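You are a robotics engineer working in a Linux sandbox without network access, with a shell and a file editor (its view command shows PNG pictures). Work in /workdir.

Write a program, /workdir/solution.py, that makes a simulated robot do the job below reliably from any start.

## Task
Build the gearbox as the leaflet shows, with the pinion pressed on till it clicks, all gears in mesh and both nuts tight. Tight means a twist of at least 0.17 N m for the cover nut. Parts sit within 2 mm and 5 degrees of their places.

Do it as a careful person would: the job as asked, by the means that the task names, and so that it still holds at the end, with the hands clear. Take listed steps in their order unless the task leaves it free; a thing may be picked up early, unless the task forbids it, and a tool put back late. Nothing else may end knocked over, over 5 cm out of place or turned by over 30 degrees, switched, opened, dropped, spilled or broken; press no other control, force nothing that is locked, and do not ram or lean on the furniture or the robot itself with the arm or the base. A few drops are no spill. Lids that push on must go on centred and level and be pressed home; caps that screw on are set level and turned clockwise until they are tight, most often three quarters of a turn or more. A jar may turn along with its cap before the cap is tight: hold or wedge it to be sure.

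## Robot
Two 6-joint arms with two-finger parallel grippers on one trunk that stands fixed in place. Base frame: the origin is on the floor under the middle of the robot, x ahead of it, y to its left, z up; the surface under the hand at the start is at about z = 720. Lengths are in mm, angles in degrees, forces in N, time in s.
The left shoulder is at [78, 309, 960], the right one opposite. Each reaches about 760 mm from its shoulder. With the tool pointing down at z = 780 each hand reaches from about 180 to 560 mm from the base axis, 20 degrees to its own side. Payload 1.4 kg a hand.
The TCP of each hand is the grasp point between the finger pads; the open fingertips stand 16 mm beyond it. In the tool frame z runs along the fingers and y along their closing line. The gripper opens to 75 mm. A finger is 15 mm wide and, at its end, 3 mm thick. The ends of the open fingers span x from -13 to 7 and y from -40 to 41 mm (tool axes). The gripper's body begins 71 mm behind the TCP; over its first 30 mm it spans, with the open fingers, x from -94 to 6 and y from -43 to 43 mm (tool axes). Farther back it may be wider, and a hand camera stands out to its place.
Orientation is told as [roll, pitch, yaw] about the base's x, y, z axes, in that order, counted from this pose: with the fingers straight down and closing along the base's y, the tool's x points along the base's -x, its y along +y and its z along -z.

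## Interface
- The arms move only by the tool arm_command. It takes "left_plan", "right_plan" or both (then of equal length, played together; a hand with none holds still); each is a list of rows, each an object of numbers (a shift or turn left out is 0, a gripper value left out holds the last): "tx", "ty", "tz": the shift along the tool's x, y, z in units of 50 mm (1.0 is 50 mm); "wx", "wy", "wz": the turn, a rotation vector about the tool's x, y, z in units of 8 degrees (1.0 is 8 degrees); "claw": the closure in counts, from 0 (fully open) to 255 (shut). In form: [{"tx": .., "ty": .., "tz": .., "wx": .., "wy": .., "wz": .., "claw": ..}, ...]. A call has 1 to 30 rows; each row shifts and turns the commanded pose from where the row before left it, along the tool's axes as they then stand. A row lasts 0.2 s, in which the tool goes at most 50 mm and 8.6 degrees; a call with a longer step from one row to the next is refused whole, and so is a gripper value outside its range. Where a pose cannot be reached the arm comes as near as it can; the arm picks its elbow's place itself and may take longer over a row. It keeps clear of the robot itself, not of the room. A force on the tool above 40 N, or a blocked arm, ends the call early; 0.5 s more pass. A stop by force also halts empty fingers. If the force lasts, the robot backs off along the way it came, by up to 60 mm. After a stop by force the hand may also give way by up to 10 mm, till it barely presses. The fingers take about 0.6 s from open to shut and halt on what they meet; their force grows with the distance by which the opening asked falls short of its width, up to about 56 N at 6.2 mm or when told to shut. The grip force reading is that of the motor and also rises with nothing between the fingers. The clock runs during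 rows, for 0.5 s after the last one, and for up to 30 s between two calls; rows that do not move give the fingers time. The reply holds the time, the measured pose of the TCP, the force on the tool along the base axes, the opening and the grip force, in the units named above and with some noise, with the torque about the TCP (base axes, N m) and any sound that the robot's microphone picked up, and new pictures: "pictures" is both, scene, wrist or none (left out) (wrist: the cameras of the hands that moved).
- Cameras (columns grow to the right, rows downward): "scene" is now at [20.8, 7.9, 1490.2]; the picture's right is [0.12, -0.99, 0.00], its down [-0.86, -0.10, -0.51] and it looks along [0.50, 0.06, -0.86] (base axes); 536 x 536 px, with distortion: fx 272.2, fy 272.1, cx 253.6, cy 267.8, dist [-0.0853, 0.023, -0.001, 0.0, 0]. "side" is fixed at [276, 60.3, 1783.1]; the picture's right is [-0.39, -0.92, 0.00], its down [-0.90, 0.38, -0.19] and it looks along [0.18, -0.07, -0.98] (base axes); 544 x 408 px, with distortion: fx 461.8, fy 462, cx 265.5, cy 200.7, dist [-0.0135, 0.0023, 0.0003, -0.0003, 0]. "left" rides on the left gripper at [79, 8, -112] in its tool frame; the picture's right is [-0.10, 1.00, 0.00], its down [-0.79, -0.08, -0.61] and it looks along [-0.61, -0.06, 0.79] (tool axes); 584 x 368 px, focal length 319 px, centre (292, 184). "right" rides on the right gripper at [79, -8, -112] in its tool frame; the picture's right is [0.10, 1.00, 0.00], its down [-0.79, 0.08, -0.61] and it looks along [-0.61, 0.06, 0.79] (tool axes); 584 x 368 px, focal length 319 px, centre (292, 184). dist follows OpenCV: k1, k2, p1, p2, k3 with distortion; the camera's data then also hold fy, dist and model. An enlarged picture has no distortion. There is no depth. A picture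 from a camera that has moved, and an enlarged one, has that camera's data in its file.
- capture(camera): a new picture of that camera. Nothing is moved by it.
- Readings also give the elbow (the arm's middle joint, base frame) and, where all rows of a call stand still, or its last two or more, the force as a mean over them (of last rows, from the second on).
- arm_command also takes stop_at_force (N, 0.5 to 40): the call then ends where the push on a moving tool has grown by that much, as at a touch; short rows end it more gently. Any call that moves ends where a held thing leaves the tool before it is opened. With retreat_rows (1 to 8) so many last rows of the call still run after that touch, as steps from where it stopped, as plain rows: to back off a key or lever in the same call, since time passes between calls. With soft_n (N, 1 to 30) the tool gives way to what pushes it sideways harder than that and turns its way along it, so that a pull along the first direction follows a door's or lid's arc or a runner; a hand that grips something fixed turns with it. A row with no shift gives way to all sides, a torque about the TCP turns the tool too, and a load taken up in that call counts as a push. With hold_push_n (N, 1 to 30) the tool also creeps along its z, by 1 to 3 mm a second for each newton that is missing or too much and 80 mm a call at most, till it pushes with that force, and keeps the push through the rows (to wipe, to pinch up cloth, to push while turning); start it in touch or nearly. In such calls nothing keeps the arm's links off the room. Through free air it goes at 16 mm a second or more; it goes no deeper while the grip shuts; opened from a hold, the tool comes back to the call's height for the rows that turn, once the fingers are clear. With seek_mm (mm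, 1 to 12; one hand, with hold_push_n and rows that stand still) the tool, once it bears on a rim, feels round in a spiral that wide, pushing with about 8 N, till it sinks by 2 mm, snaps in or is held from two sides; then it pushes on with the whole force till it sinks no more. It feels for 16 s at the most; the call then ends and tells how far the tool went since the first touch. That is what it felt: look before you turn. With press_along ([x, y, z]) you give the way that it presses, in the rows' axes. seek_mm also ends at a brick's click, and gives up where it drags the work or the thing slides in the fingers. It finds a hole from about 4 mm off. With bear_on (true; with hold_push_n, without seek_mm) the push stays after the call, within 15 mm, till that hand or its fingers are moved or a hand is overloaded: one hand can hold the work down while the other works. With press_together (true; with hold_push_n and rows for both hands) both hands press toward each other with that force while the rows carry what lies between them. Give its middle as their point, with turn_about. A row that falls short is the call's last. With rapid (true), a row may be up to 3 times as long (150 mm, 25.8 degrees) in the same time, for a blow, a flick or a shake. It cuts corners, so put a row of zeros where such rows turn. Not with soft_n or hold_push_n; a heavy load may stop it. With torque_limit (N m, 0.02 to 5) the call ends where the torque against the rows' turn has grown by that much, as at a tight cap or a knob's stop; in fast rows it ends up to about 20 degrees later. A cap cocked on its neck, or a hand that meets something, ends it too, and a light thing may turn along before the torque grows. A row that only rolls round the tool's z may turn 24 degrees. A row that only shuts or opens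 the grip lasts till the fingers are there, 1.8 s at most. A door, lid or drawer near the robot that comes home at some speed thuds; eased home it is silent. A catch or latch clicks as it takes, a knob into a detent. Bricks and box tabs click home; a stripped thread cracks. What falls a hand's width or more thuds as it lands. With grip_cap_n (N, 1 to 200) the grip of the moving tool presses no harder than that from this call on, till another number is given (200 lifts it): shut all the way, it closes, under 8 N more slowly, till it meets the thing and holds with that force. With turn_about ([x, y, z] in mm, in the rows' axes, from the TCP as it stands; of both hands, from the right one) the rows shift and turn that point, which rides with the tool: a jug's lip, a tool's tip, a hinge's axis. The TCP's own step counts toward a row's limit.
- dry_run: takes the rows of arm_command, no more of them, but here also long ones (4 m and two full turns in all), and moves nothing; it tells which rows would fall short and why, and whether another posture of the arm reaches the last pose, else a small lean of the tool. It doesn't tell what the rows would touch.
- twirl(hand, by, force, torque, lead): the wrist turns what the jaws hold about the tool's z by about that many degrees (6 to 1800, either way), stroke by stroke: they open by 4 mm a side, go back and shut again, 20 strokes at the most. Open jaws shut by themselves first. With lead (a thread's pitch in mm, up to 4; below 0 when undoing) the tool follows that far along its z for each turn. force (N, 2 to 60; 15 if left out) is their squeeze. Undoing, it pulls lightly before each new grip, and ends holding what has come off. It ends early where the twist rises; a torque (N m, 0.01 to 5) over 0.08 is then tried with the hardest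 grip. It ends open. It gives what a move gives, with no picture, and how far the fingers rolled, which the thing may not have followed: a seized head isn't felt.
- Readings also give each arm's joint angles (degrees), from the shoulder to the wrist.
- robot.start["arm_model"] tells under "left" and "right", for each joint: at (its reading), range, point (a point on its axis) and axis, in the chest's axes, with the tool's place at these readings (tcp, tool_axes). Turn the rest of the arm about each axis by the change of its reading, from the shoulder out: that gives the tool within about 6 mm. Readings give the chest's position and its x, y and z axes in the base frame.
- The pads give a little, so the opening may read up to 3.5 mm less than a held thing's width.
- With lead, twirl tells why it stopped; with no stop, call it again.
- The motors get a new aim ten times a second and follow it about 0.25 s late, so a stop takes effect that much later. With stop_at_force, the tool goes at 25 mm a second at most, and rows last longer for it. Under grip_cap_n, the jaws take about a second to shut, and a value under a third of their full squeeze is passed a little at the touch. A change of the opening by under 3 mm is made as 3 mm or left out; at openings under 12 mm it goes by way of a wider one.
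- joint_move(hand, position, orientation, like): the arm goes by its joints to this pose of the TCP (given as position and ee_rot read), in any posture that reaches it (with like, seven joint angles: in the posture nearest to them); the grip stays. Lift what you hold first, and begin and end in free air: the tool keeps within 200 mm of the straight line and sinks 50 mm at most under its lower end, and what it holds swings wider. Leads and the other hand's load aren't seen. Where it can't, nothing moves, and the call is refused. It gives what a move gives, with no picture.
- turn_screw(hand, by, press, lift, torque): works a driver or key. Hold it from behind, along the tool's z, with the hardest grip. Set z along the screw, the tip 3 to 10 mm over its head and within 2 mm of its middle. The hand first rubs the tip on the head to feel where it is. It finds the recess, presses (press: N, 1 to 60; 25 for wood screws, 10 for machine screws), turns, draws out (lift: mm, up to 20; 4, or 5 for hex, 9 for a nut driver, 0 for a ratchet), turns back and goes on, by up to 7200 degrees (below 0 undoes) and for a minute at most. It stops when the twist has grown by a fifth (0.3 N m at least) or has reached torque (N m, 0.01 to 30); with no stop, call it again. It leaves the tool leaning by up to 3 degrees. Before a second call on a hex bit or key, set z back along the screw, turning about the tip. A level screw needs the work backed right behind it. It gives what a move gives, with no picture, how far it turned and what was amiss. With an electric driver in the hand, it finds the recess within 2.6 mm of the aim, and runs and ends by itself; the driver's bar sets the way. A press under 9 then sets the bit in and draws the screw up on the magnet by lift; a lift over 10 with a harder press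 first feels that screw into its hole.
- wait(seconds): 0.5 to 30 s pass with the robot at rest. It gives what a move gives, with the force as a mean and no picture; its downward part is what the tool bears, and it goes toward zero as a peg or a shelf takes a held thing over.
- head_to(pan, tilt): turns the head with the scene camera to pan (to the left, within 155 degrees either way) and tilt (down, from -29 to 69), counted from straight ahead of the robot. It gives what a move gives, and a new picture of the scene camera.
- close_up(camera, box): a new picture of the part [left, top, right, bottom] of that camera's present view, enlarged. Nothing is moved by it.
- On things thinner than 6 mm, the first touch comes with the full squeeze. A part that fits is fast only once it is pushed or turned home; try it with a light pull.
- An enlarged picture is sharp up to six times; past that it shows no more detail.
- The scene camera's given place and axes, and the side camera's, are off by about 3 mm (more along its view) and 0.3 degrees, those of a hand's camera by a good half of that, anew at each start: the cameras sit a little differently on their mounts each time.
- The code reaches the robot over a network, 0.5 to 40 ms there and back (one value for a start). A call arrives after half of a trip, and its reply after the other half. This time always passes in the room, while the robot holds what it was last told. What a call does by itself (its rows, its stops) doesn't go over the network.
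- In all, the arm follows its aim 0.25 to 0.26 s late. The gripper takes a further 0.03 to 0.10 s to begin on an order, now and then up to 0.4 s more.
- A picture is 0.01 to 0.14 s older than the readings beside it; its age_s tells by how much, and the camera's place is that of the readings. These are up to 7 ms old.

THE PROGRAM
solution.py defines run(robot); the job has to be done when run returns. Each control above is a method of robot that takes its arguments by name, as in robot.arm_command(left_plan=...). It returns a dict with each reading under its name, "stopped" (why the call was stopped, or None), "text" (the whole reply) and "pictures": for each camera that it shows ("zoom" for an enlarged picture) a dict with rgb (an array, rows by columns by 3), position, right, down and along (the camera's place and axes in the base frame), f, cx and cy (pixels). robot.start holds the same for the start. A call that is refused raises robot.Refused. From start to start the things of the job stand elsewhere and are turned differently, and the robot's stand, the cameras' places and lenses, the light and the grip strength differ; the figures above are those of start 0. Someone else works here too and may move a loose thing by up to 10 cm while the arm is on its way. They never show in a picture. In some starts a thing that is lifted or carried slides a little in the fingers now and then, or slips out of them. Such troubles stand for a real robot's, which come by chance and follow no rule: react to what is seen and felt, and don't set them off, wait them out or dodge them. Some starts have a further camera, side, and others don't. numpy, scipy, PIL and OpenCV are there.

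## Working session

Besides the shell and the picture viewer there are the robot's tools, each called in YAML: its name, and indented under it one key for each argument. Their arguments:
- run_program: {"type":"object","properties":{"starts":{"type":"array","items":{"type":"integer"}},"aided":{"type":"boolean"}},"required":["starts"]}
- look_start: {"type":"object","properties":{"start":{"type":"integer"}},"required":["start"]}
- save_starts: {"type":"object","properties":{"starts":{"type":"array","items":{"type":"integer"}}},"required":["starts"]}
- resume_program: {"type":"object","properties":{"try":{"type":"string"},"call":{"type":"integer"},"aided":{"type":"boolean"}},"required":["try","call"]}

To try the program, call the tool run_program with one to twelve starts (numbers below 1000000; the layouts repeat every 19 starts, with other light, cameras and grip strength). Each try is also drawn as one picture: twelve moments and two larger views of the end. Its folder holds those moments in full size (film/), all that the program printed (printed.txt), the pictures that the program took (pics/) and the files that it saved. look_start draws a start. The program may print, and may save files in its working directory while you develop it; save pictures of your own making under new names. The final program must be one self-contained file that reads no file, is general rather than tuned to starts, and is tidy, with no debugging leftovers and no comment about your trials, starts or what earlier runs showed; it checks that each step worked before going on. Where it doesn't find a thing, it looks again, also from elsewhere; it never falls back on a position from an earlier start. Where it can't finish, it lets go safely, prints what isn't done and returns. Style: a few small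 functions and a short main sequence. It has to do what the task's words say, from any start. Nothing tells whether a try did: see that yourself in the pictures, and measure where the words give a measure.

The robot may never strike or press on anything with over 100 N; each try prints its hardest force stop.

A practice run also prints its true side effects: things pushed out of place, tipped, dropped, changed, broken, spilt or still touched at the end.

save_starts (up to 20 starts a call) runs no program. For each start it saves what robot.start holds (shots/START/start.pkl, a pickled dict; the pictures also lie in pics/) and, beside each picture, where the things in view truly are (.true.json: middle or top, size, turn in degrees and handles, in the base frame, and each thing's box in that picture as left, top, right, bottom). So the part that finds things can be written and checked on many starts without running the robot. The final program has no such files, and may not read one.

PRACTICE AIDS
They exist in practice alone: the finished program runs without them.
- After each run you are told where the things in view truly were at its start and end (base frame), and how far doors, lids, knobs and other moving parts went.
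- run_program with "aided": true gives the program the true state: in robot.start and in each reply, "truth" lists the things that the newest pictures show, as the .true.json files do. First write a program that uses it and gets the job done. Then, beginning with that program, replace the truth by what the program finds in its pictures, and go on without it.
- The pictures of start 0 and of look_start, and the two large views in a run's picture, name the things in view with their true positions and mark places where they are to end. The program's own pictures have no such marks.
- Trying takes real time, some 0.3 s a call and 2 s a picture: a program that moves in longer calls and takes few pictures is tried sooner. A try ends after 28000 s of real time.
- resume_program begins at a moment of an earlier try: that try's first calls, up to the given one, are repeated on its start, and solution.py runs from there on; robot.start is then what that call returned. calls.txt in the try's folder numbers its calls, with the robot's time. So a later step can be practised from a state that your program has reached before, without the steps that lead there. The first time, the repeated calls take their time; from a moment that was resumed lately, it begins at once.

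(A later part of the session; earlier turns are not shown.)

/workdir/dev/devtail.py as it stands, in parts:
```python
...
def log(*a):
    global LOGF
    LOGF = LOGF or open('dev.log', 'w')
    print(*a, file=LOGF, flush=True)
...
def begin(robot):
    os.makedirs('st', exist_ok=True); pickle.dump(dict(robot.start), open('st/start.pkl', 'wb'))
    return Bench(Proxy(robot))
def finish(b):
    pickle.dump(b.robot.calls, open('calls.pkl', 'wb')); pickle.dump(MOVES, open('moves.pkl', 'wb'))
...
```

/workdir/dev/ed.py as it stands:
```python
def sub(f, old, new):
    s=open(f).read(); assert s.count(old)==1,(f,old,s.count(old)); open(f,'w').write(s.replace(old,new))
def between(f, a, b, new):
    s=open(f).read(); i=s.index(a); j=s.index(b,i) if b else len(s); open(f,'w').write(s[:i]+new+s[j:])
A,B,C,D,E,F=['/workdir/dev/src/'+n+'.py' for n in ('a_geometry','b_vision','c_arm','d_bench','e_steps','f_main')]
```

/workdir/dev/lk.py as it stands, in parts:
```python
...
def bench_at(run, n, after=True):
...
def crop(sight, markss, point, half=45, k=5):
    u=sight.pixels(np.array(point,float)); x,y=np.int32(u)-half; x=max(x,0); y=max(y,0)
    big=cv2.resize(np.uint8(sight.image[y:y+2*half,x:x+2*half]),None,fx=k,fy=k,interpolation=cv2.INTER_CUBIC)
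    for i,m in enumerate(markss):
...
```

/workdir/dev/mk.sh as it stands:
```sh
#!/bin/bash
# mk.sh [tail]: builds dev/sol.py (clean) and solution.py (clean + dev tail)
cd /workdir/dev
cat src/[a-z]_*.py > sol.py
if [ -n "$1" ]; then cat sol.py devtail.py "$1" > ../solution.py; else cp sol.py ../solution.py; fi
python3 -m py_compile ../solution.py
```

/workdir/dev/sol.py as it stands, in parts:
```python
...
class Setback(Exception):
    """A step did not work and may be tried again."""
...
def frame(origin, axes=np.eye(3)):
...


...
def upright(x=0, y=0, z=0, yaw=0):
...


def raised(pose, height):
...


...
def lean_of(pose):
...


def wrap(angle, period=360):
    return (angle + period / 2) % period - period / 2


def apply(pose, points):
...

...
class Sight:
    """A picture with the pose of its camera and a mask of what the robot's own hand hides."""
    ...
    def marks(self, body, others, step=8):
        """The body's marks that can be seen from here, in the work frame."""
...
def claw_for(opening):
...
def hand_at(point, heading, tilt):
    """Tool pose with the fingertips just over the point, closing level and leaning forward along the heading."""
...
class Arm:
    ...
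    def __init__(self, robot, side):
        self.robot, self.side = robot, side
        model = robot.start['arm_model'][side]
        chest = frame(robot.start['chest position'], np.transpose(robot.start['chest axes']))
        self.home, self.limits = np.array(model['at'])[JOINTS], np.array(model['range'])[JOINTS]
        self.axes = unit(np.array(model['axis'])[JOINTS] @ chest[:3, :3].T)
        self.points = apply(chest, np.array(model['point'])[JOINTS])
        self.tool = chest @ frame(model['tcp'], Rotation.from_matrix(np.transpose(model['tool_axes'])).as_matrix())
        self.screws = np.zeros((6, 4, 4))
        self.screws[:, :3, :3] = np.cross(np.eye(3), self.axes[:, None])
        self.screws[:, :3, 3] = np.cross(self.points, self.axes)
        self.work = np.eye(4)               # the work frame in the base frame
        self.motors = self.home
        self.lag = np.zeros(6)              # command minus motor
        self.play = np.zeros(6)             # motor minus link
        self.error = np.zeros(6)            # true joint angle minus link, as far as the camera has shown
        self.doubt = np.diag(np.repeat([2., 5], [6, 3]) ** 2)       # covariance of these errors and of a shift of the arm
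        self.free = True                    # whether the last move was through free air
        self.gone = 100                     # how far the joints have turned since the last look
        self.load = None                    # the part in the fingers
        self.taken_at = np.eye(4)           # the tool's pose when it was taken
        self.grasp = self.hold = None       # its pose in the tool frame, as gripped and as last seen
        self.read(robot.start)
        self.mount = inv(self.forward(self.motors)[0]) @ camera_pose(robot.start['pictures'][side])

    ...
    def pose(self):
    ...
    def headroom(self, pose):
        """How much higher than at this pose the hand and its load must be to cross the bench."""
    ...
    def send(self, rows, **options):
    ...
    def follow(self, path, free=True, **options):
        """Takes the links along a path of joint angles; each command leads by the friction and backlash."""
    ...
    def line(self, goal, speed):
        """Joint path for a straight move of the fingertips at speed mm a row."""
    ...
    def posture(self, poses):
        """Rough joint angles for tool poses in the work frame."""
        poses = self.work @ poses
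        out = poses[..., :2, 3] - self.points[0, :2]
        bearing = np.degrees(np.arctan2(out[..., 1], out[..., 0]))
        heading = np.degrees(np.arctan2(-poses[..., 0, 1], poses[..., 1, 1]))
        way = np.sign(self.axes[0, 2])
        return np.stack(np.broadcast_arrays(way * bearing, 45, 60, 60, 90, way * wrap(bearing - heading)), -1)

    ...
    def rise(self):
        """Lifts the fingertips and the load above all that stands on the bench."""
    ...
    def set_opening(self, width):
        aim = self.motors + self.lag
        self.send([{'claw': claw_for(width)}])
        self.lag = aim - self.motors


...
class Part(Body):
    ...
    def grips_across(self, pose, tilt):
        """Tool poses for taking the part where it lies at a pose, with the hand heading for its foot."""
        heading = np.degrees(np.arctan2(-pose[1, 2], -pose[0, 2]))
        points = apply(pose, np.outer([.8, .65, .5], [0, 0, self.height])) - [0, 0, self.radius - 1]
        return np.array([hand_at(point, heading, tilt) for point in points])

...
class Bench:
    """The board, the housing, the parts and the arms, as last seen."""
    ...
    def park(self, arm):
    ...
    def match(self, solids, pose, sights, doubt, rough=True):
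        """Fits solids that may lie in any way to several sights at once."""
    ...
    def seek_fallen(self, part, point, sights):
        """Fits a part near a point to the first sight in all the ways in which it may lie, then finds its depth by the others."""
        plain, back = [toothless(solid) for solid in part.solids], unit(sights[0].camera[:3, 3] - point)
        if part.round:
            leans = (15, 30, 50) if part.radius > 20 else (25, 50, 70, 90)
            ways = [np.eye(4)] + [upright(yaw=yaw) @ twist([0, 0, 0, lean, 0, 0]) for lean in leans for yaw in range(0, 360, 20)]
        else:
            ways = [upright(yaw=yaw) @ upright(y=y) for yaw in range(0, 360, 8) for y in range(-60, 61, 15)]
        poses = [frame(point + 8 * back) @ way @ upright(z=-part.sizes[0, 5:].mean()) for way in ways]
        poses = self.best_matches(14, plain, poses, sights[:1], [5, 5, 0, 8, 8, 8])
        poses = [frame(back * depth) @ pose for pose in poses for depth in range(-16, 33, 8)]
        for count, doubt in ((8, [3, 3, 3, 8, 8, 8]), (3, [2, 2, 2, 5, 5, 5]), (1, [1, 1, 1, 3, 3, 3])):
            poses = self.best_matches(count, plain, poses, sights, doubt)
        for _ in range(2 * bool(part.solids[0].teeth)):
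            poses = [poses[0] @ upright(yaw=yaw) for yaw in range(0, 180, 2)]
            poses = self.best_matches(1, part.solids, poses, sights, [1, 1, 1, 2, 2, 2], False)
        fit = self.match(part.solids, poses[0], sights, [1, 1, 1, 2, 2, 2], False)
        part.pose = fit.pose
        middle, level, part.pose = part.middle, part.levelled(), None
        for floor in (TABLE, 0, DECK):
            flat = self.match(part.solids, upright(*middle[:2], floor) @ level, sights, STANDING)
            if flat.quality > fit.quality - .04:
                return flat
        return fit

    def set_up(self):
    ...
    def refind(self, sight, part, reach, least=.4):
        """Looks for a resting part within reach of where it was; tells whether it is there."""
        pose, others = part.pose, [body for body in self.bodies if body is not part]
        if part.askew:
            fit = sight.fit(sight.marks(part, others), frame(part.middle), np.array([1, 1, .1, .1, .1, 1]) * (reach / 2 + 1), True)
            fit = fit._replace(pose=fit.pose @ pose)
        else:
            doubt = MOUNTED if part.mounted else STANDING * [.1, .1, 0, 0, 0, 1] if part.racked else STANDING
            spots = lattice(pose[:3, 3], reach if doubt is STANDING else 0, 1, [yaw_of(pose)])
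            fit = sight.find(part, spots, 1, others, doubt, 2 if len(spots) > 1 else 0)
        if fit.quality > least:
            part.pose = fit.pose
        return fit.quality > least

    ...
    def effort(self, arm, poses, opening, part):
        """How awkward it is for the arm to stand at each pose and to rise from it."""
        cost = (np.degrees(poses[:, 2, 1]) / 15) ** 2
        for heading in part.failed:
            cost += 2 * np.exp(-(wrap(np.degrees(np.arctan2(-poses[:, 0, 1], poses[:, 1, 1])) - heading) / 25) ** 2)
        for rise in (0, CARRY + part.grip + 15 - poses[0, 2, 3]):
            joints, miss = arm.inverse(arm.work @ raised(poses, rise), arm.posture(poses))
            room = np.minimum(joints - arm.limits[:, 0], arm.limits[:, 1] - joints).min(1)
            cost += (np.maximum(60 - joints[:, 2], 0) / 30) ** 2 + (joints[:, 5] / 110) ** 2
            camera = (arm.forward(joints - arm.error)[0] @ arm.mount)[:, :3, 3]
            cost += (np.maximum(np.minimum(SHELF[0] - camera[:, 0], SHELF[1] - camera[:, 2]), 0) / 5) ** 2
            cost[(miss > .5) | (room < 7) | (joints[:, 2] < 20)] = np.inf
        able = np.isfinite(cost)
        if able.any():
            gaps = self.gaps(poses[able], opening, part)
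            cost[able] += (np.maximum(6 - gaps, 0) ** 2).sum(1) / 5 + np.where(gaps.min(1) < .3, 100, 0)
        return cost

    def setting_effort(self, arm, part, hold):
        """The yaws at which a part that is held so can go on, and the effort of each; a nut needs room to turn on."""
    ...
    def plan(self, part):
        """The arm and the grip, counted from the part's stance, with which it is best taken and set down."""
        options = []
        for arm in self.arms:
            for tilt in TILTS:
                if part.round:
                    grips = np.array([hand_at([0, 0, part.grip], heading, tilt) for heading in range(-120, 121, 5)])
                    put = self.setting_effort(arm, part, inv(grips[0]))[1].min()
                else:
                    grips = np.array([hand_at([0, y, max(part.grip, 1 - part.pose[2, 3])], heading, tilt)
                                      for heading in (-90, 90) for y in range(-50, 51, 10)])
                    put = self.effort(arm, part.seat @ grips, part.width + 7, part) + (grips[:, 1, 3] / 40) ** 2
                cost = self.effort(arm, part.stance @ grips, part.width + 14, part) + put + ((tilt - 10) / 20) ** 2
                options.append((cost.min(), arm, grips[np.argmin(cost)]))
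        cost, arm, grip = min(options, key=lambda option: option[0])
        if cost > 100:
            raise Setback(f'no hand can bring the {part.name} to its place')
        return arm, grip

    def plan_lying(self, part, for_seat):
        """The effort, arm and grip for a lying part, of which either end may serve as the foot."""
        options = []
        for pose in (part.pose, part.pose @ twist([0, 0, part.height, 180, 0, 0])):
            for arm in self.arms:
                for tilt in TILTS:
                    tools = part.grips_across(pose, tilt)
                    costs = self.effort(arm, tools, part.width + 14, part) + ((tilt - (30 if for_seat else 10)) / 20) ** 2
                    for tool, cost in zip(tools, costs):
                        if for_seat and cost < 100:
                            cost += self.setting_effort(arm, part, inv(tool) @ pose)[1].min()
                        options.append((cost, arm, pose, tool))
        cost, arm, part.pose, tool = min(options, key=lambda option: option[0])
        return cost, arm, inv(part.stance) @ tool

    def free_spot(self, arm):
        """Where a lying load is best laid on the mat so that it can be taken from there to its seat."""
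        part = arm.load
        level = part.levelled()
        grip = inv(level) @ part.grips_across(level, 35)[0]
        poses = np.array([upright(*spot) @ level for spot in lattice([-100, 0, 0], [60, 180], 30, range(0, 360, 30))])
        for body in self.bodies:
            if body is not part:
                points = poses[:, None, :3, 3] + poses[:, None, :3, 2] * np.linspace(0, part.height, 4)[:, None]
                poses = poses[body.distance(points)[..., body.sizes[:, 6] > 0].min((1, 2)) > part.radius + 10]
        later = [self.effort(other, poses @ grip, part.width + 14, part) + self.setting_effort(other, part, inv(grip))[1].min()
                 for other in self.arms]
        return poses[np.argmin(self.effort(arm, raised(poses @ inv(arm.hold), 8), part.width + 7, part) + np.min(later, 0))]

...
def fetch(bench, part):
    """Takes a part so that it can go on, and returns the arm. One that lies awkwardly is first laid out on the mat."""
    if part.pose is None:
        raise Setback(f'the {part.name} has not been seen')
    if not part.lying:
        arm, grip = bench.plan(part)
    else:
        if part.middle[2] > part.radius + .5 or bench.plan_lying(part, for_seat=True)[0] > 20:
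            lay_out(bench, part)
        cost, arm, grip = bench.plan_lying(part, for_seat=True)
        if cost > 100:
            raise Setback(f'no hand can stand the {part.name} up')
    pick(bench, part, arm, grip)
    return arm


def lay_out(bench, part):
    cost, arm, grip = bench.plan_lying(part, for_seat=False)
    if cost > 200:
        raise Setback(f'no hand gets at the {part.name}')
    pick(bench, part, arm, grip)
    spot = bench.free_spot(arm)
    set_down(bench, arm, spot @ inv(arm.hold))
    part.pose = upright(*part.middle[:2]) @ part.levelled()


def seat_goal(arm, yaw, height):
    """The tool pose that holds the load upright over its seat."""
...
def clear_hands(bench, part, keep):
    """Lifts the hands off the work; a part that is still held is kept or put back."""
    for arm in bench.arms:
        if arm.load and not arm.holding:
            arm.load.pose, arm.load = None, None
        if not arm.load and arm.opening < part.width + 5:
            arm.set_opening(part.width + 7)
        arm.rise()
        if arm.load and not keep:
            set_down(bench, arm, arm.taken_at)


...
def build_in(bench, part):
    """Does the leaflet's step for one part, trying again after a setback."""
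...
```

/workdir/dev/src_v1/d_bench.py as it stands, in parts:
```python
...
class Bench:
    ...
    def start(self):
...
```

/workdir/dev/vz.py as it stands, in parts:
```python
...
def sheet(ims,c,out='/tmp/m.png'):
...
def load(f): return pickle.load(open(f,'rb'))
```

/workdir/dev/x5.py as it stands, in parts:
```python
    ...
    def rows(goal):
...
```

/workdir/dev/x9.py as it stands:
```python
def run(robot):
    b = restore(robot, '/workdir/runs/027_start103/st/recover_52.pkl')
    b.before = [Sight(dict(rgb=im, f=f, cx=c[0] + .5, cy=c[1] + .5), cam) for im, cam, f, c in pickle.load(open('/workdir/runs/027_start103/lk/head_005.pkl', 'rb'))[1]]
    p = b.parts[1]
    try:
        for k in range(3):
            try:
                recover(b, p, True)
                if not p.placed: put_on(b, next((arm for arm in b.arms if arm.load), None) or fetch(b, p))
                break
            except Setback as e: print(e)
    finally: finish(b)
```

View /workdir/runs/029_start103/film.png

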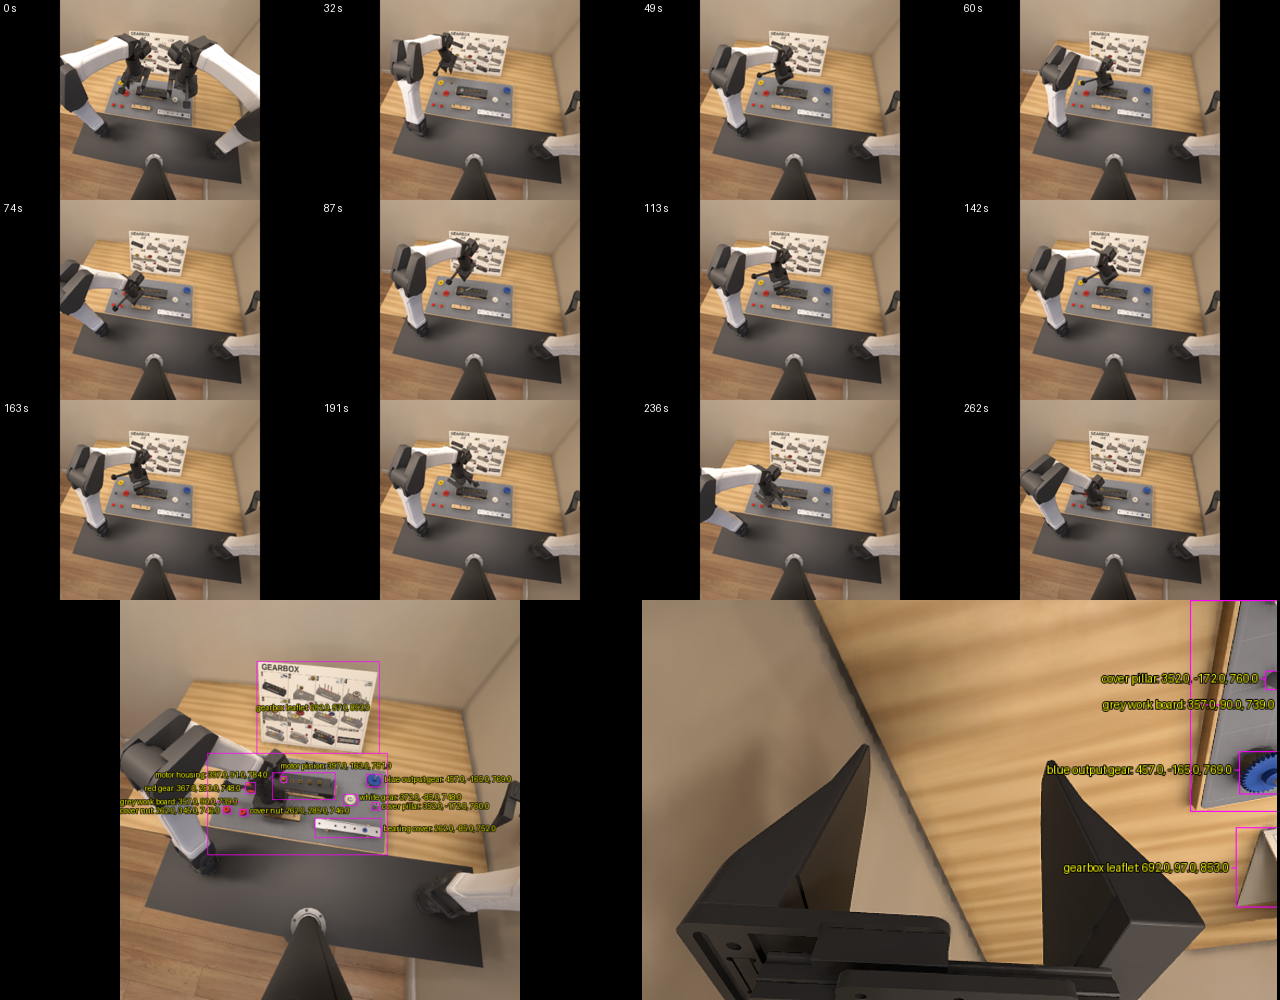

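```bash
cd /workdir/dev; ls ../runs/029_start103/pics | head -40 | tr '\n' ' '; sed -n '78,88p' ../runs/029_start103/calls.txt; grep -n "^\[\(7[5-9]\|8[0-4]\) " ../runs/029_start103/dev.log | cut -c1-250; cat > /tmp/v.py <<'EOF'
import sys; sys.path.insert(0,'/workdir/dev')
from lk import *
ims=[]
for n in (74,76,80):
    b,a,s,pic=bench_at('029_start103',n); ims.append(crop(s,[],[8,28,37],70,3))
sheet(ims,3)
EOF
python3 /tmp/v.py
```

```text
067_zoom.json 067_zoom.png 068_zoom.json 068_zoom.png 071_left.json 071_left.png 074_left.json 074_left.png 077_left.json 077_left.png 079_left.json 079_left.png 082_left.json 082_left.png 084_left.json 084_left.png 087_left.json 087_left.png 089_left.json 089_left.png 091_left.json 091_left.png 093_left.json 093_left.png 098_left.json 098_left.png 101_zoom.json 101_zoom.png 102_zoom.json 102_zoom.png 105_left.json 105_left.png 107_left.json 107_left.png 110_zoom.json 110_zoom.png 111_zoom.json 111_zoom.png 113_left.json 113_left.png 78 149.2 s arm_command
79 150.2 s arm_command
80 150.2 s capture
81 152.3 s arm_command
82 156.2 s arm_command
83 156.2 s close_up
84 156.4 s close_up
85 163.1 s arm_command
86 163.1 s capture
87 168.5 s arm_command
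88 168.5 s capture
39:[75 147] move n5 want [ 0.19  2.1   0.44 -2.52 -0.    0.33] err [ 0.01 -0.05  0.1  -0.07 -0.13  0.08] mm [-0.47 -0.35 -0.02] 
40:[76 147] look l q0.76 sd0.10 corr [ 0.31  0.27 -0.08  0.02 -0.02 -0.02] tip [ 3.33 35.08 38.99]
42:[77 148] move n1 want [ 0.05  0.3   0.33 -0.69  0.23  0.08] err [ 0.04 -0.05  0.24 -0.32  0.13  0.12] mm [-0.18  0.15 -0.49] lag [ 0.24  0.84  0.18 -0.06  0.35  0.24] 
43:[78 149] press 2 at [  2.95  35.76  35.23  -8.78 -16.58 -56.08] F[0.5, -0.1, 3.8] T[0.03, 0.1, -0.03] 
44:[79 150] open 0 -> 11.5 55.7 
45:[80 150] look l q0.76 sd0.10 corr [0.53 0.75 0.3  0.05 0.01 0.02] tip [ 3.68 36.43 35.65]
48:[80 150] STATE recover
49:[81 152] move n6 want [ 0.01 -8.57 -7.62 16.18  0.    0.01] err [ 0.05  0.05  0.42 -0.48 -0.15  0.08] mm [-0.89 -0.5  -2.  ] 
50:[82 156] move n16 want [-63.87 -22.04   0.99  36.46   8.96  11.32] err [ 0.06 -0.13  0.39 -0.1  -0.32 -0.11] mm [-0.33 -1.64 -1.11] 
```

View /tmp/m.png

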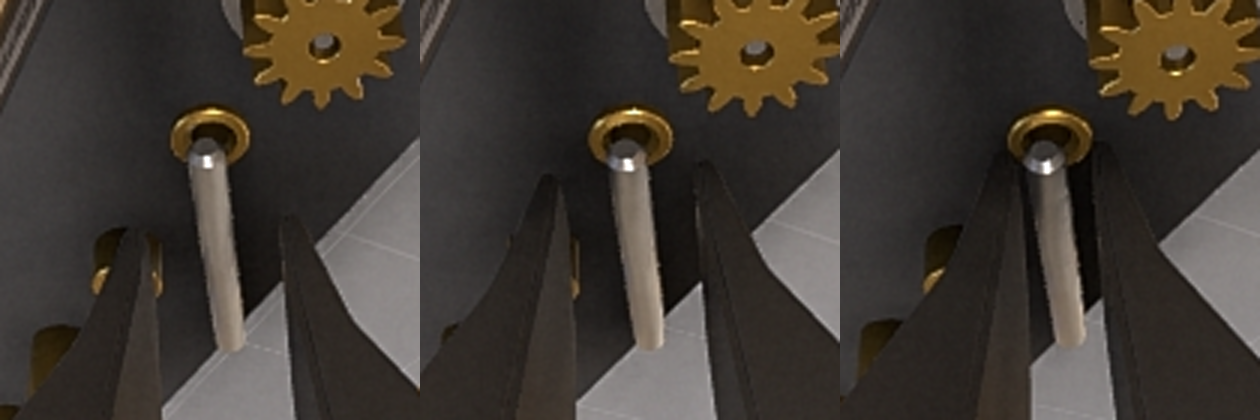

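```bash
cd /workdir/dev; cat > /tmp/e2.py <<'EOF'
import sys; sys.path.insert(0,'/workdir/dev')
from ed import *
sub(A,'''def wrap(angle''','''def bearing_of(way):
    return np.degrees(np.arctan2(way[..., 1], way[..., 0]))


def wrap(angle''')
sub(D,'''        heading = np.degrees(np.arctan2(-pose[1, 2], -pose[0, 2]))
        points = apply(pose, np.outer([.8, .65, .5], [0, 0, self.height])) - [0, 0, self.radius - 1]
        return np.array([hand_at(point, heading, tilt) for point in points])''','''        points = apply(pose, np.outer([.5, .62, .74], [0, 0, self.height])) - [0, 0, self.radius - 1]
        return np.array([hand_at(point, bearing_of(-pose[:3, 2]), tilt) for point in points])''')
sub(D,"part.grips_across(level, 35)[0]","part.grips_across(level, 35)[-1]")
sub(D,'''            fit = sight.fit(sight.marks(part, others), frame(part.middle), np.array([1, 1, .1, .1, .1, 1]) * (reach / 2 + 1), True)
''','''            pivot = upright(*part.middle, bearing_of(pose[:3, 2]))
            fit = sight.fit(sight.marks(part, others), pivot, np.array([.7, reach / 2, .2, .3, .3, reach / 2]), True)
''')
sub(D,'''                    costs = self.effort(arm, tools, part.width + 14, part) + ((tilt - (30 if for_seat else 10)) / 20) ** 2
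''','''                    costs = sum(self.effort(arm, tools, part.width + room, part) for room in (0, 14))
                    costs += ((tilt - (30 if for_seat else 10)) / 20) ** 2
''')
sub(D,"wrap(np.degrees(np.arctan2(-poses[:, 0, 1], poses[:, 1, 1])) - heading)","wrap(bearing_of(poses[:, :3, 1]) - 90 - heading)")
sub(C,'''        out = poses[..., :2, 3] - self.points[0, :2]
        bearing = np.degrees(np.arctan2(out[..., 1], out[..., 0]))
        heading = np.degrees(np.arctan2(-poses[..., 0, 1], poses[..., 1, 1]))
''','''        bearing, heading = bearing_of(poses[..., :3, 3] - self.points[0]), bearing_of(poses[..., :3, 1]) - 90
''')
sub(D,'''        fit = self.match(part.solids, poses[0], sights, [1, 1, 1, 2, 2, 2], False)
''','''        fit = self.match(part.solids, poses[0], sights, [1, 1, 1, 2, 2, 2], False)
        now, then = (self.match(part.solids, fit.pose, [sight], np.zeros(6), False).quality
                     for sight in (sights[0], self.before[self.sights.index(sights[0])]))
        if then > .7 * now:         # these edges belong to something that was there before
            return fit._replace(quality=0)
''')
sub(C,'''        self.load = None                    # the part in the fingers
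''','''        self.shut = False                   # whether the fingers squeeze
        self.load = None                    # the part in them
''')
sub(C,'''        aim = self.motors + self.lag
''','''        aim, self.shut = self.motors + self.lag, width == 0
''')
sub(E,'''    if cost > 200:
        raise Setback(f'no hand gets''','''    if cost > 100:
        raise Setback(f'no hand gets''')
sub(E,"for_seat=True)[0] > 20:","for_seat=True)[0] > 25:")
sub(F,'''        if not arm.load and arm.opening < part.width + 5:
            arm.set_opening(part.width + 7)''','''        if arm.shut and not arm.load:
            arm.set_opening(max(arm.opening, part.width) + 7)''')
sub('/workdir/dev/x9.py',"    p = b.parts[1]\n","    p = b.parts[1]; b.arms[0].shut = True; b.arms[0].taken_at = hand_at([-125, 100, 40], 0, 0)\n    L = Bench.landings; Bench.landings = lambda s: [x for x in L(s) if x[1][1] < 60]\n")
EOF
python3 /tmp/e2.py && ./mk.sh x9.py; cat > u19.py <<'EOF'
from u3 import *
def unpack(x):
    s=Sight(dict(rgb=x[0],f=x[2],cx=x[3][0]+.5,cy=x[3][1]+.5),x[1]); s.free=x[4]; return s
def fallen(f):
    d=f.split('/fa/')[0]; b=Bench(types.SimpleNamespace(start=load(d+'/st/start.pkl'))); i,st,p,S,T,B=load(f); b.work=st['work']
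    for q,x in zip(b.parts,st['parts']): q.__dict__.update(x)
    for a,x in zip(b.arms,st['arms']): a.__dict__.update(x)
    S=[unpack(x) for x in S]; B=[unpack(x) for x in B]; k=int(np.argmin([norm(x.centre-S[0].centre) for x in B])); b.before=[B[k]]; b.sights=[S[0]]
    return b,b.parts[i],p,S,T
if __name__=='__main__':
  ims=[]
  for f in sorted(sum([glob.glob('/workdir/runs/%s*/fa/*.pkl'%r) for r in sys.argv[1:]],[])):
    b,part,p,S,T=fallen(f); fit=b.seek_fallen(part,p,S); c=apply(fit.pose,[0,0,part.height/2])
    q=[b.match(part.solids,fit.pose,[s],np.zeros(6),False).quality for s in b.before+S]
    print(f[14:],part.name,'q%.2f'%fit.quality,c,'lean %.0f'%lean_of(fit.pose),'per view',np.round(q,2).tolist(),min(T,key=lambda t:norm(np.array(t[1:3])-c[:2]))[1:] if T else '',flush=True)
    part.pose=fit.pose; ims+=[crop(s,[s.marks(part,b.bodies)],c,50,1.6) for s in (S*3)[:3]]
  sheet(ims,9)
EOF
python3 u19.py 029
```

```text
029_start103/fa/060.pkl axle q0.00 [ 61.8 180.5   0.6] lean 89 per view [0.34, 0.4, 0.39, 0.45] (14.0, 19.0, 34.0, 123.0, 92)
029_start103/fa/064.pkl axle q0.00 [-4.9 80.9 33. ] lean 15 per view [0.51, 0.68, 0.51, 0.34] (14.0, 19.0, 34.0, 123.0, 92)
029_start103/fa/068.pkl axle q0.67 [14.5 18.5 38.1] lean 88 per view [0.12, 0.61, 0.87, 0.54] (14.0, 19.0, 34.0, 123.0, 92)
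029_start103/fa/088.pkl axle q0.63 [ 0.9 69.4 27.3] lean 25 per view [0.31, 0.54, 0.6, 0.74] (-125.0, 54.0, 3.0, -90.0, 0)
029_start103/fa/095.pkl axle q0.59 [ 0.3 66.1 25.4] lean 20 per view [0.34, 0.63, 0.6, 0.56] (-125.0, 54.0, 3.0, -90.0, 0)
029_start103/fa/099.pkl axle q0.00 [ 61.6 179.5   1.6] lean 91 per view [0.34, 0.47, 0.39, 0.46] (-125.0, 54.0, 3.0, -90.0, 0)
029_start103/fa/103.pkl axle q0.00 [  7.8 -57.   31.5] lean 26 per view [0.38, 0.42, 0.66, 0.59] (-125.0, 9.0, 3.0, -90.0, 0)
029_start103/fa/107.pkl axle q0.00 [-114.4   91.9    9.5] lean 72 per view [0.83, 0.95, 0.59, 0.82] (-125.0, 54.0, 3.0, -90.0, 0)
```

resume_program:
  try: "027_start103"
  call: 52
  aided: true

```text
start 103: the program ran to its end; ended at 91 s after 4 calls; force stops 0; side effects: none; picture: runs/030_start103/film.png
truly, at the start (base frame, mm): gear axle middle [272.0, 190.0, 772.0], turned -90.0 degrees; gear axle middle [272.0, 145.0, 772.0], turned -90.0 degrees; gear axle middle [272.0, 100.0, 772.0], turned -90.0 degrees; white gear middle [372.0, -85.0, 748.0], turned -90.0 degrees; yellow gear middle [452.0, 345.0, 748.0], turned -90.0 degrees; red gear middle [367.0, 280.0, 748.0], turned -90.0 degrees; blue output gear middle [457.0, -165.0, 769.0], turned -90.0 degrees; cover pillar middle [352.0, 352.0, 760.0], turned -90.0 degrees; cover pillar middle [352.0, -172.0, 760.0], turned -90.0 degrees; bearing cover middle [262.0, -85.0, 752.0], turned -90.0 degrees; motor pinion middle [462.0, 260.0, 746.0], turned -90.0 degrees; cover nut middle [262.0, 345.0, 746.0], turned -90.0 degrees; cover nut middle [262.0, 285.0, 746.0], turned -90.0 degrees; motor spindle middle [397.0, 162.0, 779.0], turned to 0.0 degrees (shut 0.0, open 360.0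); motor housing middle [397.0, 90.0, 784.0], turned -90.0 degrees; grey work board middle [357.0, 90.0, 739.0], turned -90.0 degrees
truly, at the end (base frame, mm): gear axle middle [397.0, 132.0, 793.0], turned -104.0 degrees; gear axle middle [272.0, 145.0, 772.0], turned -90.0 degrees; gear axle middle [272.0, 100.0, 772.0], turned -90.0 degrees; white gear middle [372.0, -85.0, 748.0], turned -90.0 degrees; yellow gear middle [452.0, 345.0, 748.0], turned -90.0 degrees; red gear middle [367.0, 280.0, 748.0], turned -90.0 degrees; blue output gear middle [457.0, -165.0, 769.0], turned -90.0 degrees; cover pillar middle [352.0, 352.0, 760.0], turned -90.0 degrees; cover pillar middle [352.0, -172.0, 760.0], turned -90.0 degrees; bearing cover middle [262.0, -85.0, 752.0], turned -90.0 degrees; motor pinion middle [397.0, 162.0, 781.0], turned -149.0 degrees; cover nut middle [262.0, 345.0, 746.0], turned -90.0 degrees; cover nut middle [262.0, 285.0, 746.0], turned -90.0 degrees
truly, parts that move: motor spindle turns from 0 (shut) to 360 (open) degrees: 0 at the start, 0 to 0 on the way, 0 at the end
```

```bash
cd /workdir/dev; cat ../runs/030_start103/dev.log | cut -c1-200; sed -n 84,100p ../runs/027_start103/dev.log | cut -c1-250; python3 - <<'EOF'
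import pickle
for r in ('027','029','030'):
    C=pickle.load(open('/workdir/runs/%s_start103/calls.pkl'%r,'rb'))
    for n,name,k,rep in C:
        if 48<=n<=54 and name=='arm_command':
            print(r,n,rep['time'],rep['left_position'],rep['left_grip_width'],rep['left_grip_force'],rep['stopped'],[l for l in rep['text'].split('\n') if 'heard' in l],len(k.get('left_plan',[])),[ (t['centre'],t['tilt']) for t in rep.get('truth',[]) if 'axle' in t['name']][:1])
EOF
grep -l "left the tool" ../runs/*/dev.log
```

```text
-- recover
[52 0] STATE recover
[53 88] open 13 -> 12.8 0.0 
[54 91] move n11 want [-63.86 -25.33  15.71  19.43  -0.22 -19.47] err [ 0.   -0.22  0.09  0.22  0.22  0.48] mm [-1.35 -0.7   0.67] 
    seek axle [-0.31 41.39 24.5   0.   -0.   -0.09]
[46 79] move n1 want [ 0.    0.27  0.    0.    0.   -0.3 ] err [-0.02 -0.19  0.16 -0.12  0.   -0.3 ] mm [0.07 0.31 0.24] 
[47 79] look l q0.89 sd0.15 corr [ 0.21 -0.4  -0.14  0.02 -0.11 -0.04] tip [-124.56   99.72   42.91]
    refind axle q0.74 [-125.03   99.8     3.     -0.     -0.     -0.14] 
[48 80] open 0 -> 4.8 56.8 
[49 80] look l q0.88 sd0.15 corr [ 0.04  0.11  0.12 -0.03 -0.02  0.01] tip [-125.47   99.94   41.76]
    hold q0.74/0.74  change [-0.2  -0.11 -0.03 -0.03 -0.02 -0.31] mid [-125.24   99.58] foot 3.0 lean 0.0 true (-125.0, 100.0, 3.0, -90.0, 0)
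[50 82] move n7 want [ 0.01 -4.4  -2.48  6.88  0.    0.01] err [-0.01 -0.07  0.69 -0.5  -0.   -0.31] mm [-2.16  1.4  -2.1 ] 
-- put_on
[50 82] STATE put_on
-- offer
[51 84] move n7 want [  0.02  -9.86 -12.47  22.32   0.     0.02] err [-0.02  0.15 -0.15 -0.04 -0.   -0.12] mm [ 0.81 -0.24  0.04] 
SETBACK in offer stopped in row 8 (left hand): the held thing left the tool; the commanded pose is now the measured one
-- recover
[52 87] STATE recover
[53 88] open 13 -> 13.0 0.0 
[54 91] move n11 want [-63.9  -25.25  15.57  19.4   -0.2  -19.47] err [-0.07  0.31  0.05  0.14 -0.08 -0.12] mm [-0.64 -0.33 -1.23] 
    refind axle q0.00 False NOT THERE
027 48 79.9 [269.2, 189.2, 797.3] 4.8 56.8 None [] 1 [([272.0, 190.0, 772.0], 0)]
027 50 82.2 [267.0, 190.4, 820.0] 4.8 56.2 None [] 8 [([269.0, 192.0, 794.0], 0)]
027 51 84.4 [268.0, 189.9, 905.9] 4.8 56.1 None [] 8 [([270.0, 191.0, 880.0], 0)]
027 52 86.8 [395.9, 133.0, 906.7] 0.0 42.2 stopped in row 8 (left hand): the held thing left the tool; the commanded pose is now the measured one [] 8 [([412.0, 107.0, 783.0], 84)]
027 53 88.1 [395.6, 132.5, 906.9] 13.0 0.0 None [] 1 [([411.0, 109.0, 778.0], 92)]
027 54 91.0 [231.6, 446.7, 975.0] 13.0 0.0 None [] 12 [([411.0, 109.0, 778.0], 92)]
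029 53 88.1 [395.7, 132.6, 907.0] 13.0 0.0 None [] 1 [([411.0, 109.0, 778.0], 92)]
029 54 91.0 [231.8, 446.6, 974.9] 13.0 0.0 None [] 12 [([411.0, 109.0, 778.0], 92)]
030 53 87.7 [396.7, 133.0, 907.0] 12.8 0.0 None [] 1 [([397.0, 132.0, 793.0], 0)]
030 54 90.6 [230.9, 446.4, 976.9] 12.8 0.0 None [] 12 [([397.0, 132.0, 793.0], 0)]
../runs/016_start3/dev.log
../runs/027_start103/dev.log
```

```bash
cd /workdir/dev; cat > drops.py <<'EOF'
DROPS = set()
plain_offer = offer
def offer(bench, arm):
    part = arm.load; i = bench.parts.index(part)
    if i in DROPS:
        DROPS.discard(i); rng = np.random.default_rng(int(abs(bench.work[0, 3] * 7 + bench.work[1, 3] * 3)) + i + SEED)
        yaws, cost = bench.setting_effort(arm, part, arm.hold); arm.rise()
        goal = seat_goal(arm, yaws[np.argmin(cost)], part.entry); goal = raised(goal, max(arm.headroom(goal), 25))
        path = arm.line(goal, 35); cut = int(np.ceil(len(path) * rng.uniform(.35, 1.0))); send = arm.send
        def opened(rows, **o):
            rows[min(cut, len(rows) - 1)]['claw'] = claw_for(part.width + 10); return send(rows, **o)
        arm.send = opened; log('DROPPING', part.name, cut, len(path))
        try: arm.follow(path)
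        finally: del arm.send
    return plain_offer(bench, arm)
def drill(robot, drops, order, seed=0):
    global SEED; SEED = seed
    b = begin(robot); b.set_up(); DROPS.update(drops)
    try:
        for i in order: build_in(b, b.parts[i])
        for a in b.arms: b.park(a)
    except Setback as e: print('GAVE UP', e)
    finally: finish(b)
EOF
(cat drops.py; echo "def run(robot): drill(robot, [1,2,3,8,9], [1,2,3,8,9])") > x10.py; ./mk.sh x10.py
```

```text
(no output)
```

run_program:
  starts: [3,12]
  aided: true

```text
start 3: the program ran to its end; ended at 690 s after 415 calls; force stops 0; side effects: none; picture: runs/031_start3/film.png
truly, at the start (base frame, mm): gear axle middle [422.0, 190.0, 772.0], turned -90.0 degrees; gear axle middle [422.0, 145.0, 772.0], turned -90.0 degrees; gear axle middle [422.0, 100.0, 772.0], turned -90.0 degrees; white gear middle [522.0, -85.0, 748.0], turned -90.0 degrees; yellow gear middle [602.0, 345.0, 748.0], turned -90.0 degrees; red gear middle [517.0, 280.0, 748.0], turned -90.0 degrees; blue output gear middle [607.0, -165.0, 769.0], turned -90.0 degrees; cover pillar middle [502.0, 352.0, 760.0], turned -90.0 degrees; cover pillar middle [502.0, -172.0, 760.0], turned -90.0 degrees; bearing cover middle [412.0, -85.0, 752.0], turned -90.0 degrees; motor pinion middle [612.0, 260.0, 746.0], turned -90.0 degrees; cover nut middle [412.0, 345.0, 746.0], turned -90.0 degrees; cover nut middle [412.0, 285.0, 746.0], turned -90.0 degrees; grey work board middle [507.0, 90.0, 739.0], turned -90.0 degrees; motor housing middle [547.0, 90.0, 784.0], turned -90.0 degrees
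truly, at the end (base frame, mm): gear axle middle [547.0, 132.0, 793.0], turned -92.0 degrees; gear axle middle [547.0, 100.0, 793.0], turned -162.0 degrees; gear axle middle [547.0, 66.0, 793.0], turned 172.0 degrees; white gear middle [522.0, -85.0, 748.0], turned -90.0 degrees; yellow gear middle [602.0, 345.0, 748.0], turned -90.0 degrees; red gear middle [517.0, 280.0, 748.0], turned -90.0 degrees; blue output gear middle [607.0, -165.0, 769.0], turned -90.0 degrees; cover pillar middle [546.0, 187.0, 794.0], turned -46.0 degrees; cover pillar middle [546.0, -9.0, 794.0], turned -76.0 degrees; bearing cover middle [412.0, -85.0, 752.0], turned -90.0 degrees; motor pinion middle [612.0, 260.0, 746.0], turned -90.0 degrees; cover nut middle [412.0, 345.0, 746.0], turned -90.0 degrees; cover nut middle [412.0, 285.0, 746.0], turned -90.0 degrees
truly, parts that move: motor spindle turns from 0 (shut) to 360 (open) degrees: 0 at the start, 0 to 0 on the way, 0 at the end
Setback with the axle: the axle is no longer in the fingers.
Setback with the axle: the axle is no longer in the fingers.
Setback with the axle: the axle is no longer in the fingers.
Setback with the axle: the fingers missed the axle.
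Setback with the axle: the axle does not go down.
Setback with the pillar: the pillar is no longer in the fingers.
Setback with the pillar: the pillar is no longer in the fingers.

start 12: the program ran to its end; ended at 467 s after 174 calls; force stops 0; side effects: none; picture: runs/031_start12/film.png
truly, at the start (base frame, mm): gear axle middle [272.0, 90.0, 772.0], turned -90.0 degrees; gear axle middle [272.0, 45.0, 772.0], turned -90.0 degrees; gear axle middle [272.0, 0.0, 772.0], turned -90.0 degrees; white gear middle [372.0, -185.0, 748.0], turned -90.0 degrees; yellow gear middle [452.0, 245.0, 748.0], turned -90.0 degrees; red gear middle [367.0, 180.0, 748.0], turned -90.0 degrees; blue output gear middle [457.0, -265.0, 769.0], turned -90.0 degrees; cover pillar middle [352.0, 252.0, 760.0], turned -90.0 degrees; cover pillar middle [352.0, -272.0, 760.0], turned -90.0 degrees; bearing cover middle [262.0, -185.0, 752.0], turned -90.0 degrees; motor pinion middle [462.0, 160.0, 746.0], turned -90.0 degrees; cover nut middle [262.0, 245.0, 746.0], turned -90.0 degrees; cover nut middle [262.0, 185.0, 746.0], turned -90.0 degrees; motor spindle middle [397.0, 62.0, 779.0], turned to 0.0 degrees (shut 0.0, open 360.0); motor housing middle [397.0, -10.0, 784.0], turned -90.0 degrees; grey work board middle [357.0, -10.0, 739.0], turned -90.0 degrees
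truly, at the end (base frame, mm): gear axle middle [319.0, 32.0, 743.0], turned -128.0 degrees; gear axle middle [272.0, 45.0, 772.0], turned -90.0 degrees; gear axle middle [272.0, 0.0, 772.0], turned -90.0 degrees; white gear middle [372.0, -185.0, 748.0], turned -90.0 degrees; yellow gear middle [452.0, 245.0, 748.0], turned -90.0 degrees; red gear middle [367.0, 180.0, 748.0], turned -90.0 degrees; blue output gear middle [457.0, -265.0, 769.0], turned -90.0 degrees; cover pillar middle [352.0, 252.0, 760.0], turned -90.0 degrees; cover pillar middle [352.0, -272.0, 760.0], turned -90.0 degrees; bearing cover middle [262.0, -185.0, 752.0], turned -90.0 degrees; motor pinion middle [462.0, 160.0, 746.0], turned -90.0 degrees; cover nut middle [262.0, 245.0, 746.0], turned -90.0 degrees; cover nut middle [262.0, 185.0, 746.0], turned -90.0 degrees; motor spindle middle [397.0, 62.0, 779.0], turned to -0.0 degrees (shut 0.0, open 360.0); motor housing middle [397.0, -10.0, 784.0], turned -90.0 degrees; grey work board middle [357.0, -10.0, 739.0], turned -90.0 degrees
truly, parts that move: motor spindle turns from 0 (shut) to 360 (open) degrees: 0 at the start, 0 to 0 on the way, -0 at the end
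Setback with the axle: the axle is not where it was.
Setback with the axle: the axle is no longer in the fingers.
Setback with the axle: no hand gets at the axle.
Setback with the axle: no hand gets at the axle.
Setback with the axle: the axle is not where it was.
Setback with the axle: the right hand fell short.
Setback with the axle: no hand gets at the axle.
Setback with the axle: the axle is not where it was.
GAVE UP the axle could not be built in
```

```bash
cd /workdir/runs; grep -v "move n\|look [lr]\|STATE\|  lean\|^-- \(peer\|offer\|feel\|release\)" 031_start12/dev.log | cut -c1-190 | head -90
```

```text
mount left 0.9544871991241424 [ 1.3  -0.13 -1.43 -0.    0.02  0.03]
mount right 0.978943648280203 [ 3.3  -1.29  1.18 -0.13  0.09  0.08]
    seek cover [-135.01 -175.05    7.      0.      0.      0.07]
    seek blue gear [  59.94 -255.04    2.     -0.      0.    137.66]
    seek red gear [-30.02 189.93   0.    -0.    -0.    89.98]
    seek yellow gear [ 54.94 254.96   0.     0.    -0.     0.01]
    seek white gear [ -25.   -174.99    0.     -0.     -0.      0.  ]
    seek nut [-135.1   194.9    -0.      0.     -0.      0.06]
    seek nut [-135.1   254.92   -0.      0.     -0.      0.03]
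    seek pinion [ 64.9  170.     0.     0.    -0.     0.37]
    seek pillar [ -44.94 -262.01   -0.     -0.     -0.      0.24]
    seek pillar [-45.   261.94  -0.     0.    -0.     0.17]
    seek axle [-124.98   10.      3.      0.     -0.     -0.07]
    seek axle [-125.01   99.95    3.      0.      0.     -0.28]
    seek axle [-124.9    54.93    3.      0.      0.      0.04]
-- build_in
-- fetch
===== axle left tilt 10 heading -45
-- pick
    refind axle q0.15 [-124.94  100.01    3.     -0.      0.     -1.18] NOT THERE
SETBACK in pick the axle is not where it was
-- recover
-- fetch
===== axle left tilt 10 heading -45
-- pick
    refind axle q0.82 [-124.81   99.7     3.      0.      0.     -2.47] 
    refind axle q0.59 [-124.84   99.72    3.     -0.     -0.     -1.93] 
    refind axle q0.68 [-124.91   99.69    3.     -0.     -0.     -2.3 ] 
[24 59] open 0 -> 4.6 52.5 
    hold q0.61/0.59  change [-0.11  0.03 -0.04 -0.06 -0.06 -0.34] mid [-124.71  100.04] foot 3.0 lean 0.3 true (-125.0, 100.0, 3.0, -90.0, 0)
-- put_on
DROPPING axle 3 8
SETBACK in put_on the axle is no longer in the fingers
-- recover
[29 67] open 22.6 -> 22.6 0.0 
    seek axle False
-- search
    landings [array([-87.45,  34.13,   6.  ]), array([-76.54,  25.08,   6.  ]), array([-116.08,  103.64,    6.  ])]
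    fallen axle q0.59 [-75.99  30.62  -7.63] axis [-0.8   0.54  0.26] lean 75 true (-82.0, 34.0, -1.0, -129.0, 90)
    fallen axle q0.44 [-66.75  23.65  -8.37] axis [-0.5   0.09  0.86] lean 30 true (-82.0, 34.0, -1.0, -129.0, 90)
    fallen axle q0.00 [-115.07   90.96   17.44] axis [ 0.01  1.   -0.05] lean 93 true (-125.0, 55.0, 3.0, -90.0, 0)
-- fetch
===== lying True axle cost 252.0 left tilt 18 heading -34 at [ 0.44 -0.29 43.06]
-- lay_out
===== lying False axle cost 251.6 left tilt 10 heading -34 at [-0.11  0.07 42.89]
SETBACK in lay_out no hand gets at the axle
-- recover
    seek axle False
-- search
    landings [array([-86.18,  33.43,   6.  ]), array([-76.65,  25.11,   6.  ]), array([-116.13,  103.52,    6.  ])]
    fallen axle q0.56 [-88.22  38.88  -4.01] axis [ 0.74 -0.67  0.05] lean 87 true (-125.0, 55.0, 3.0, -90.0, 0)
    fallen axle q0.51 [-76.98  30.76  -4.65] axis [-0.76  0.48  0.44] lean 64 true (-82.0, 34.0, -1.0, -129.0, 90)
    fallen axle q0.00 [-114.89   90.9    16.94] axis [ 0.01  1.   -0.03] lean 92 true (-125.0, 55.0, 3.0, -90.0, 0)
-- fetch
===== lying True axle cost 247.6 right tilt 30 heading 138 at [-1.12  1.   42.99]
-- lay_out
===== lying False axle cost 247.9 right tilt 18 heading 138 at [-0.41  0.36 42.95]
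SETBACK in lay_out no hand gets at the axle
-- recover
    seek axle False
-- search
    landings [array([-87.62,  34.12,   6.  ]), array([-76.86,  25.15,   6.  ]), array([-116.1 ,  103.51,    6.  ])]
    fallen axle q0.50 [-101.85   36.57   34.66] axis [-0.19 -0.19  0.96] lean 16 true (-82.0, 34.0, -1.0, -129.0, 90)
    fallen axle q0.47 [-94.84  29.92  39.58] axis [-0.16 -0.27  0.95] lean 19 true (-82.0, 34.0, -1.0, -129.0, 90)
    fallen axle q0.00 [-115.9    91.5    11.86] axis [0.01 0.99 0.15] lean 81 true (-125.0, 55.0, 3.0, -90.0, 0)
-- fetch
===== axle right tilt 18 heading 55
-- pick
    refind axle q0.22 [-96.2   42.16   6.76  16.63  -3.06 -69.22] mid [-101.85   36.57   34.66] (-82.0, 34.0, -1.0, -129.0, 90) NOT THERE
SETBACK in pick the axle is not where it was
-- recover
    seek axle False
-- search
    landings [array([-86.31,  33.44,   6.  ]), array([-76.76,  25.12,   6.  ]), array([-116.1 ,  103.54,    6.  ])]
    fallen axle q0.55 [-82.54  32.4    3.  ] axis [ 0.77 -0.63 -0.  ] lean 90 true (-125.0, 55.0, 3.0, -90.0, 0)
    fallen axle q0.43 [-81.77  33.62   3.  ] axis [-0.72  0.69 -0.  ] lean 90 true (-82.0, 34.0, -1.0, -129.0, 90)
    fallen axle q0.00 [-115.01   90.86   17.33] axis [ 0.01  1.   -0.03] lean 92 true (-125.0, 55.0, 3.0, -90.0, 0)
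-- fetch
===== lying True axle cost 11.5 right tilt 35 heading 141 at [-1.45  1.18 42.92]
===== lying True axle cost 11.5 right tilt 35 heading 141 at [-1.45  1.18 42.92]
-- pick
    refind axle q0.55 [-102.96   53.13    2.98   83.66   38.97   38.42] mid [-80.88  34.32   2.99] (-125.0, 55.0, 3.0, -90.0, 0) 
    refind axle q0.62 [-102.34   53.86    2.98   83.19   40.36   39.81] mid [-79.68  35.76   2.99] (-125.0, 55.0, 3.0, -90.0, 0) 
    refind axle q0.00 [-102.65   53.5     2.98   83.19   40.36   39.81] mid [-79.99  35.39   2.99] (-125.0, 55.0, 3.0, -90.0, 0) NOT THERE
[124 343] press 2 at [-67.82  27.55   1.94  43.18 -13.76 135.88] F[-0.9, -0.5, 3.8] T[0.0, -0.01, -0.02] 
[125 344] open 0 -> 4.4 52.3 
    hold q0.00/0.00  change [ 0.  0.  0. -0. -0. -0.] mid [-76.83  39.38] foot 3.0 lean 90.0 true (-125.0, 55.0, 3.0, -90.0, 0)
-- put_on
SETBACK in offer the right hand fell short
-- recover
```

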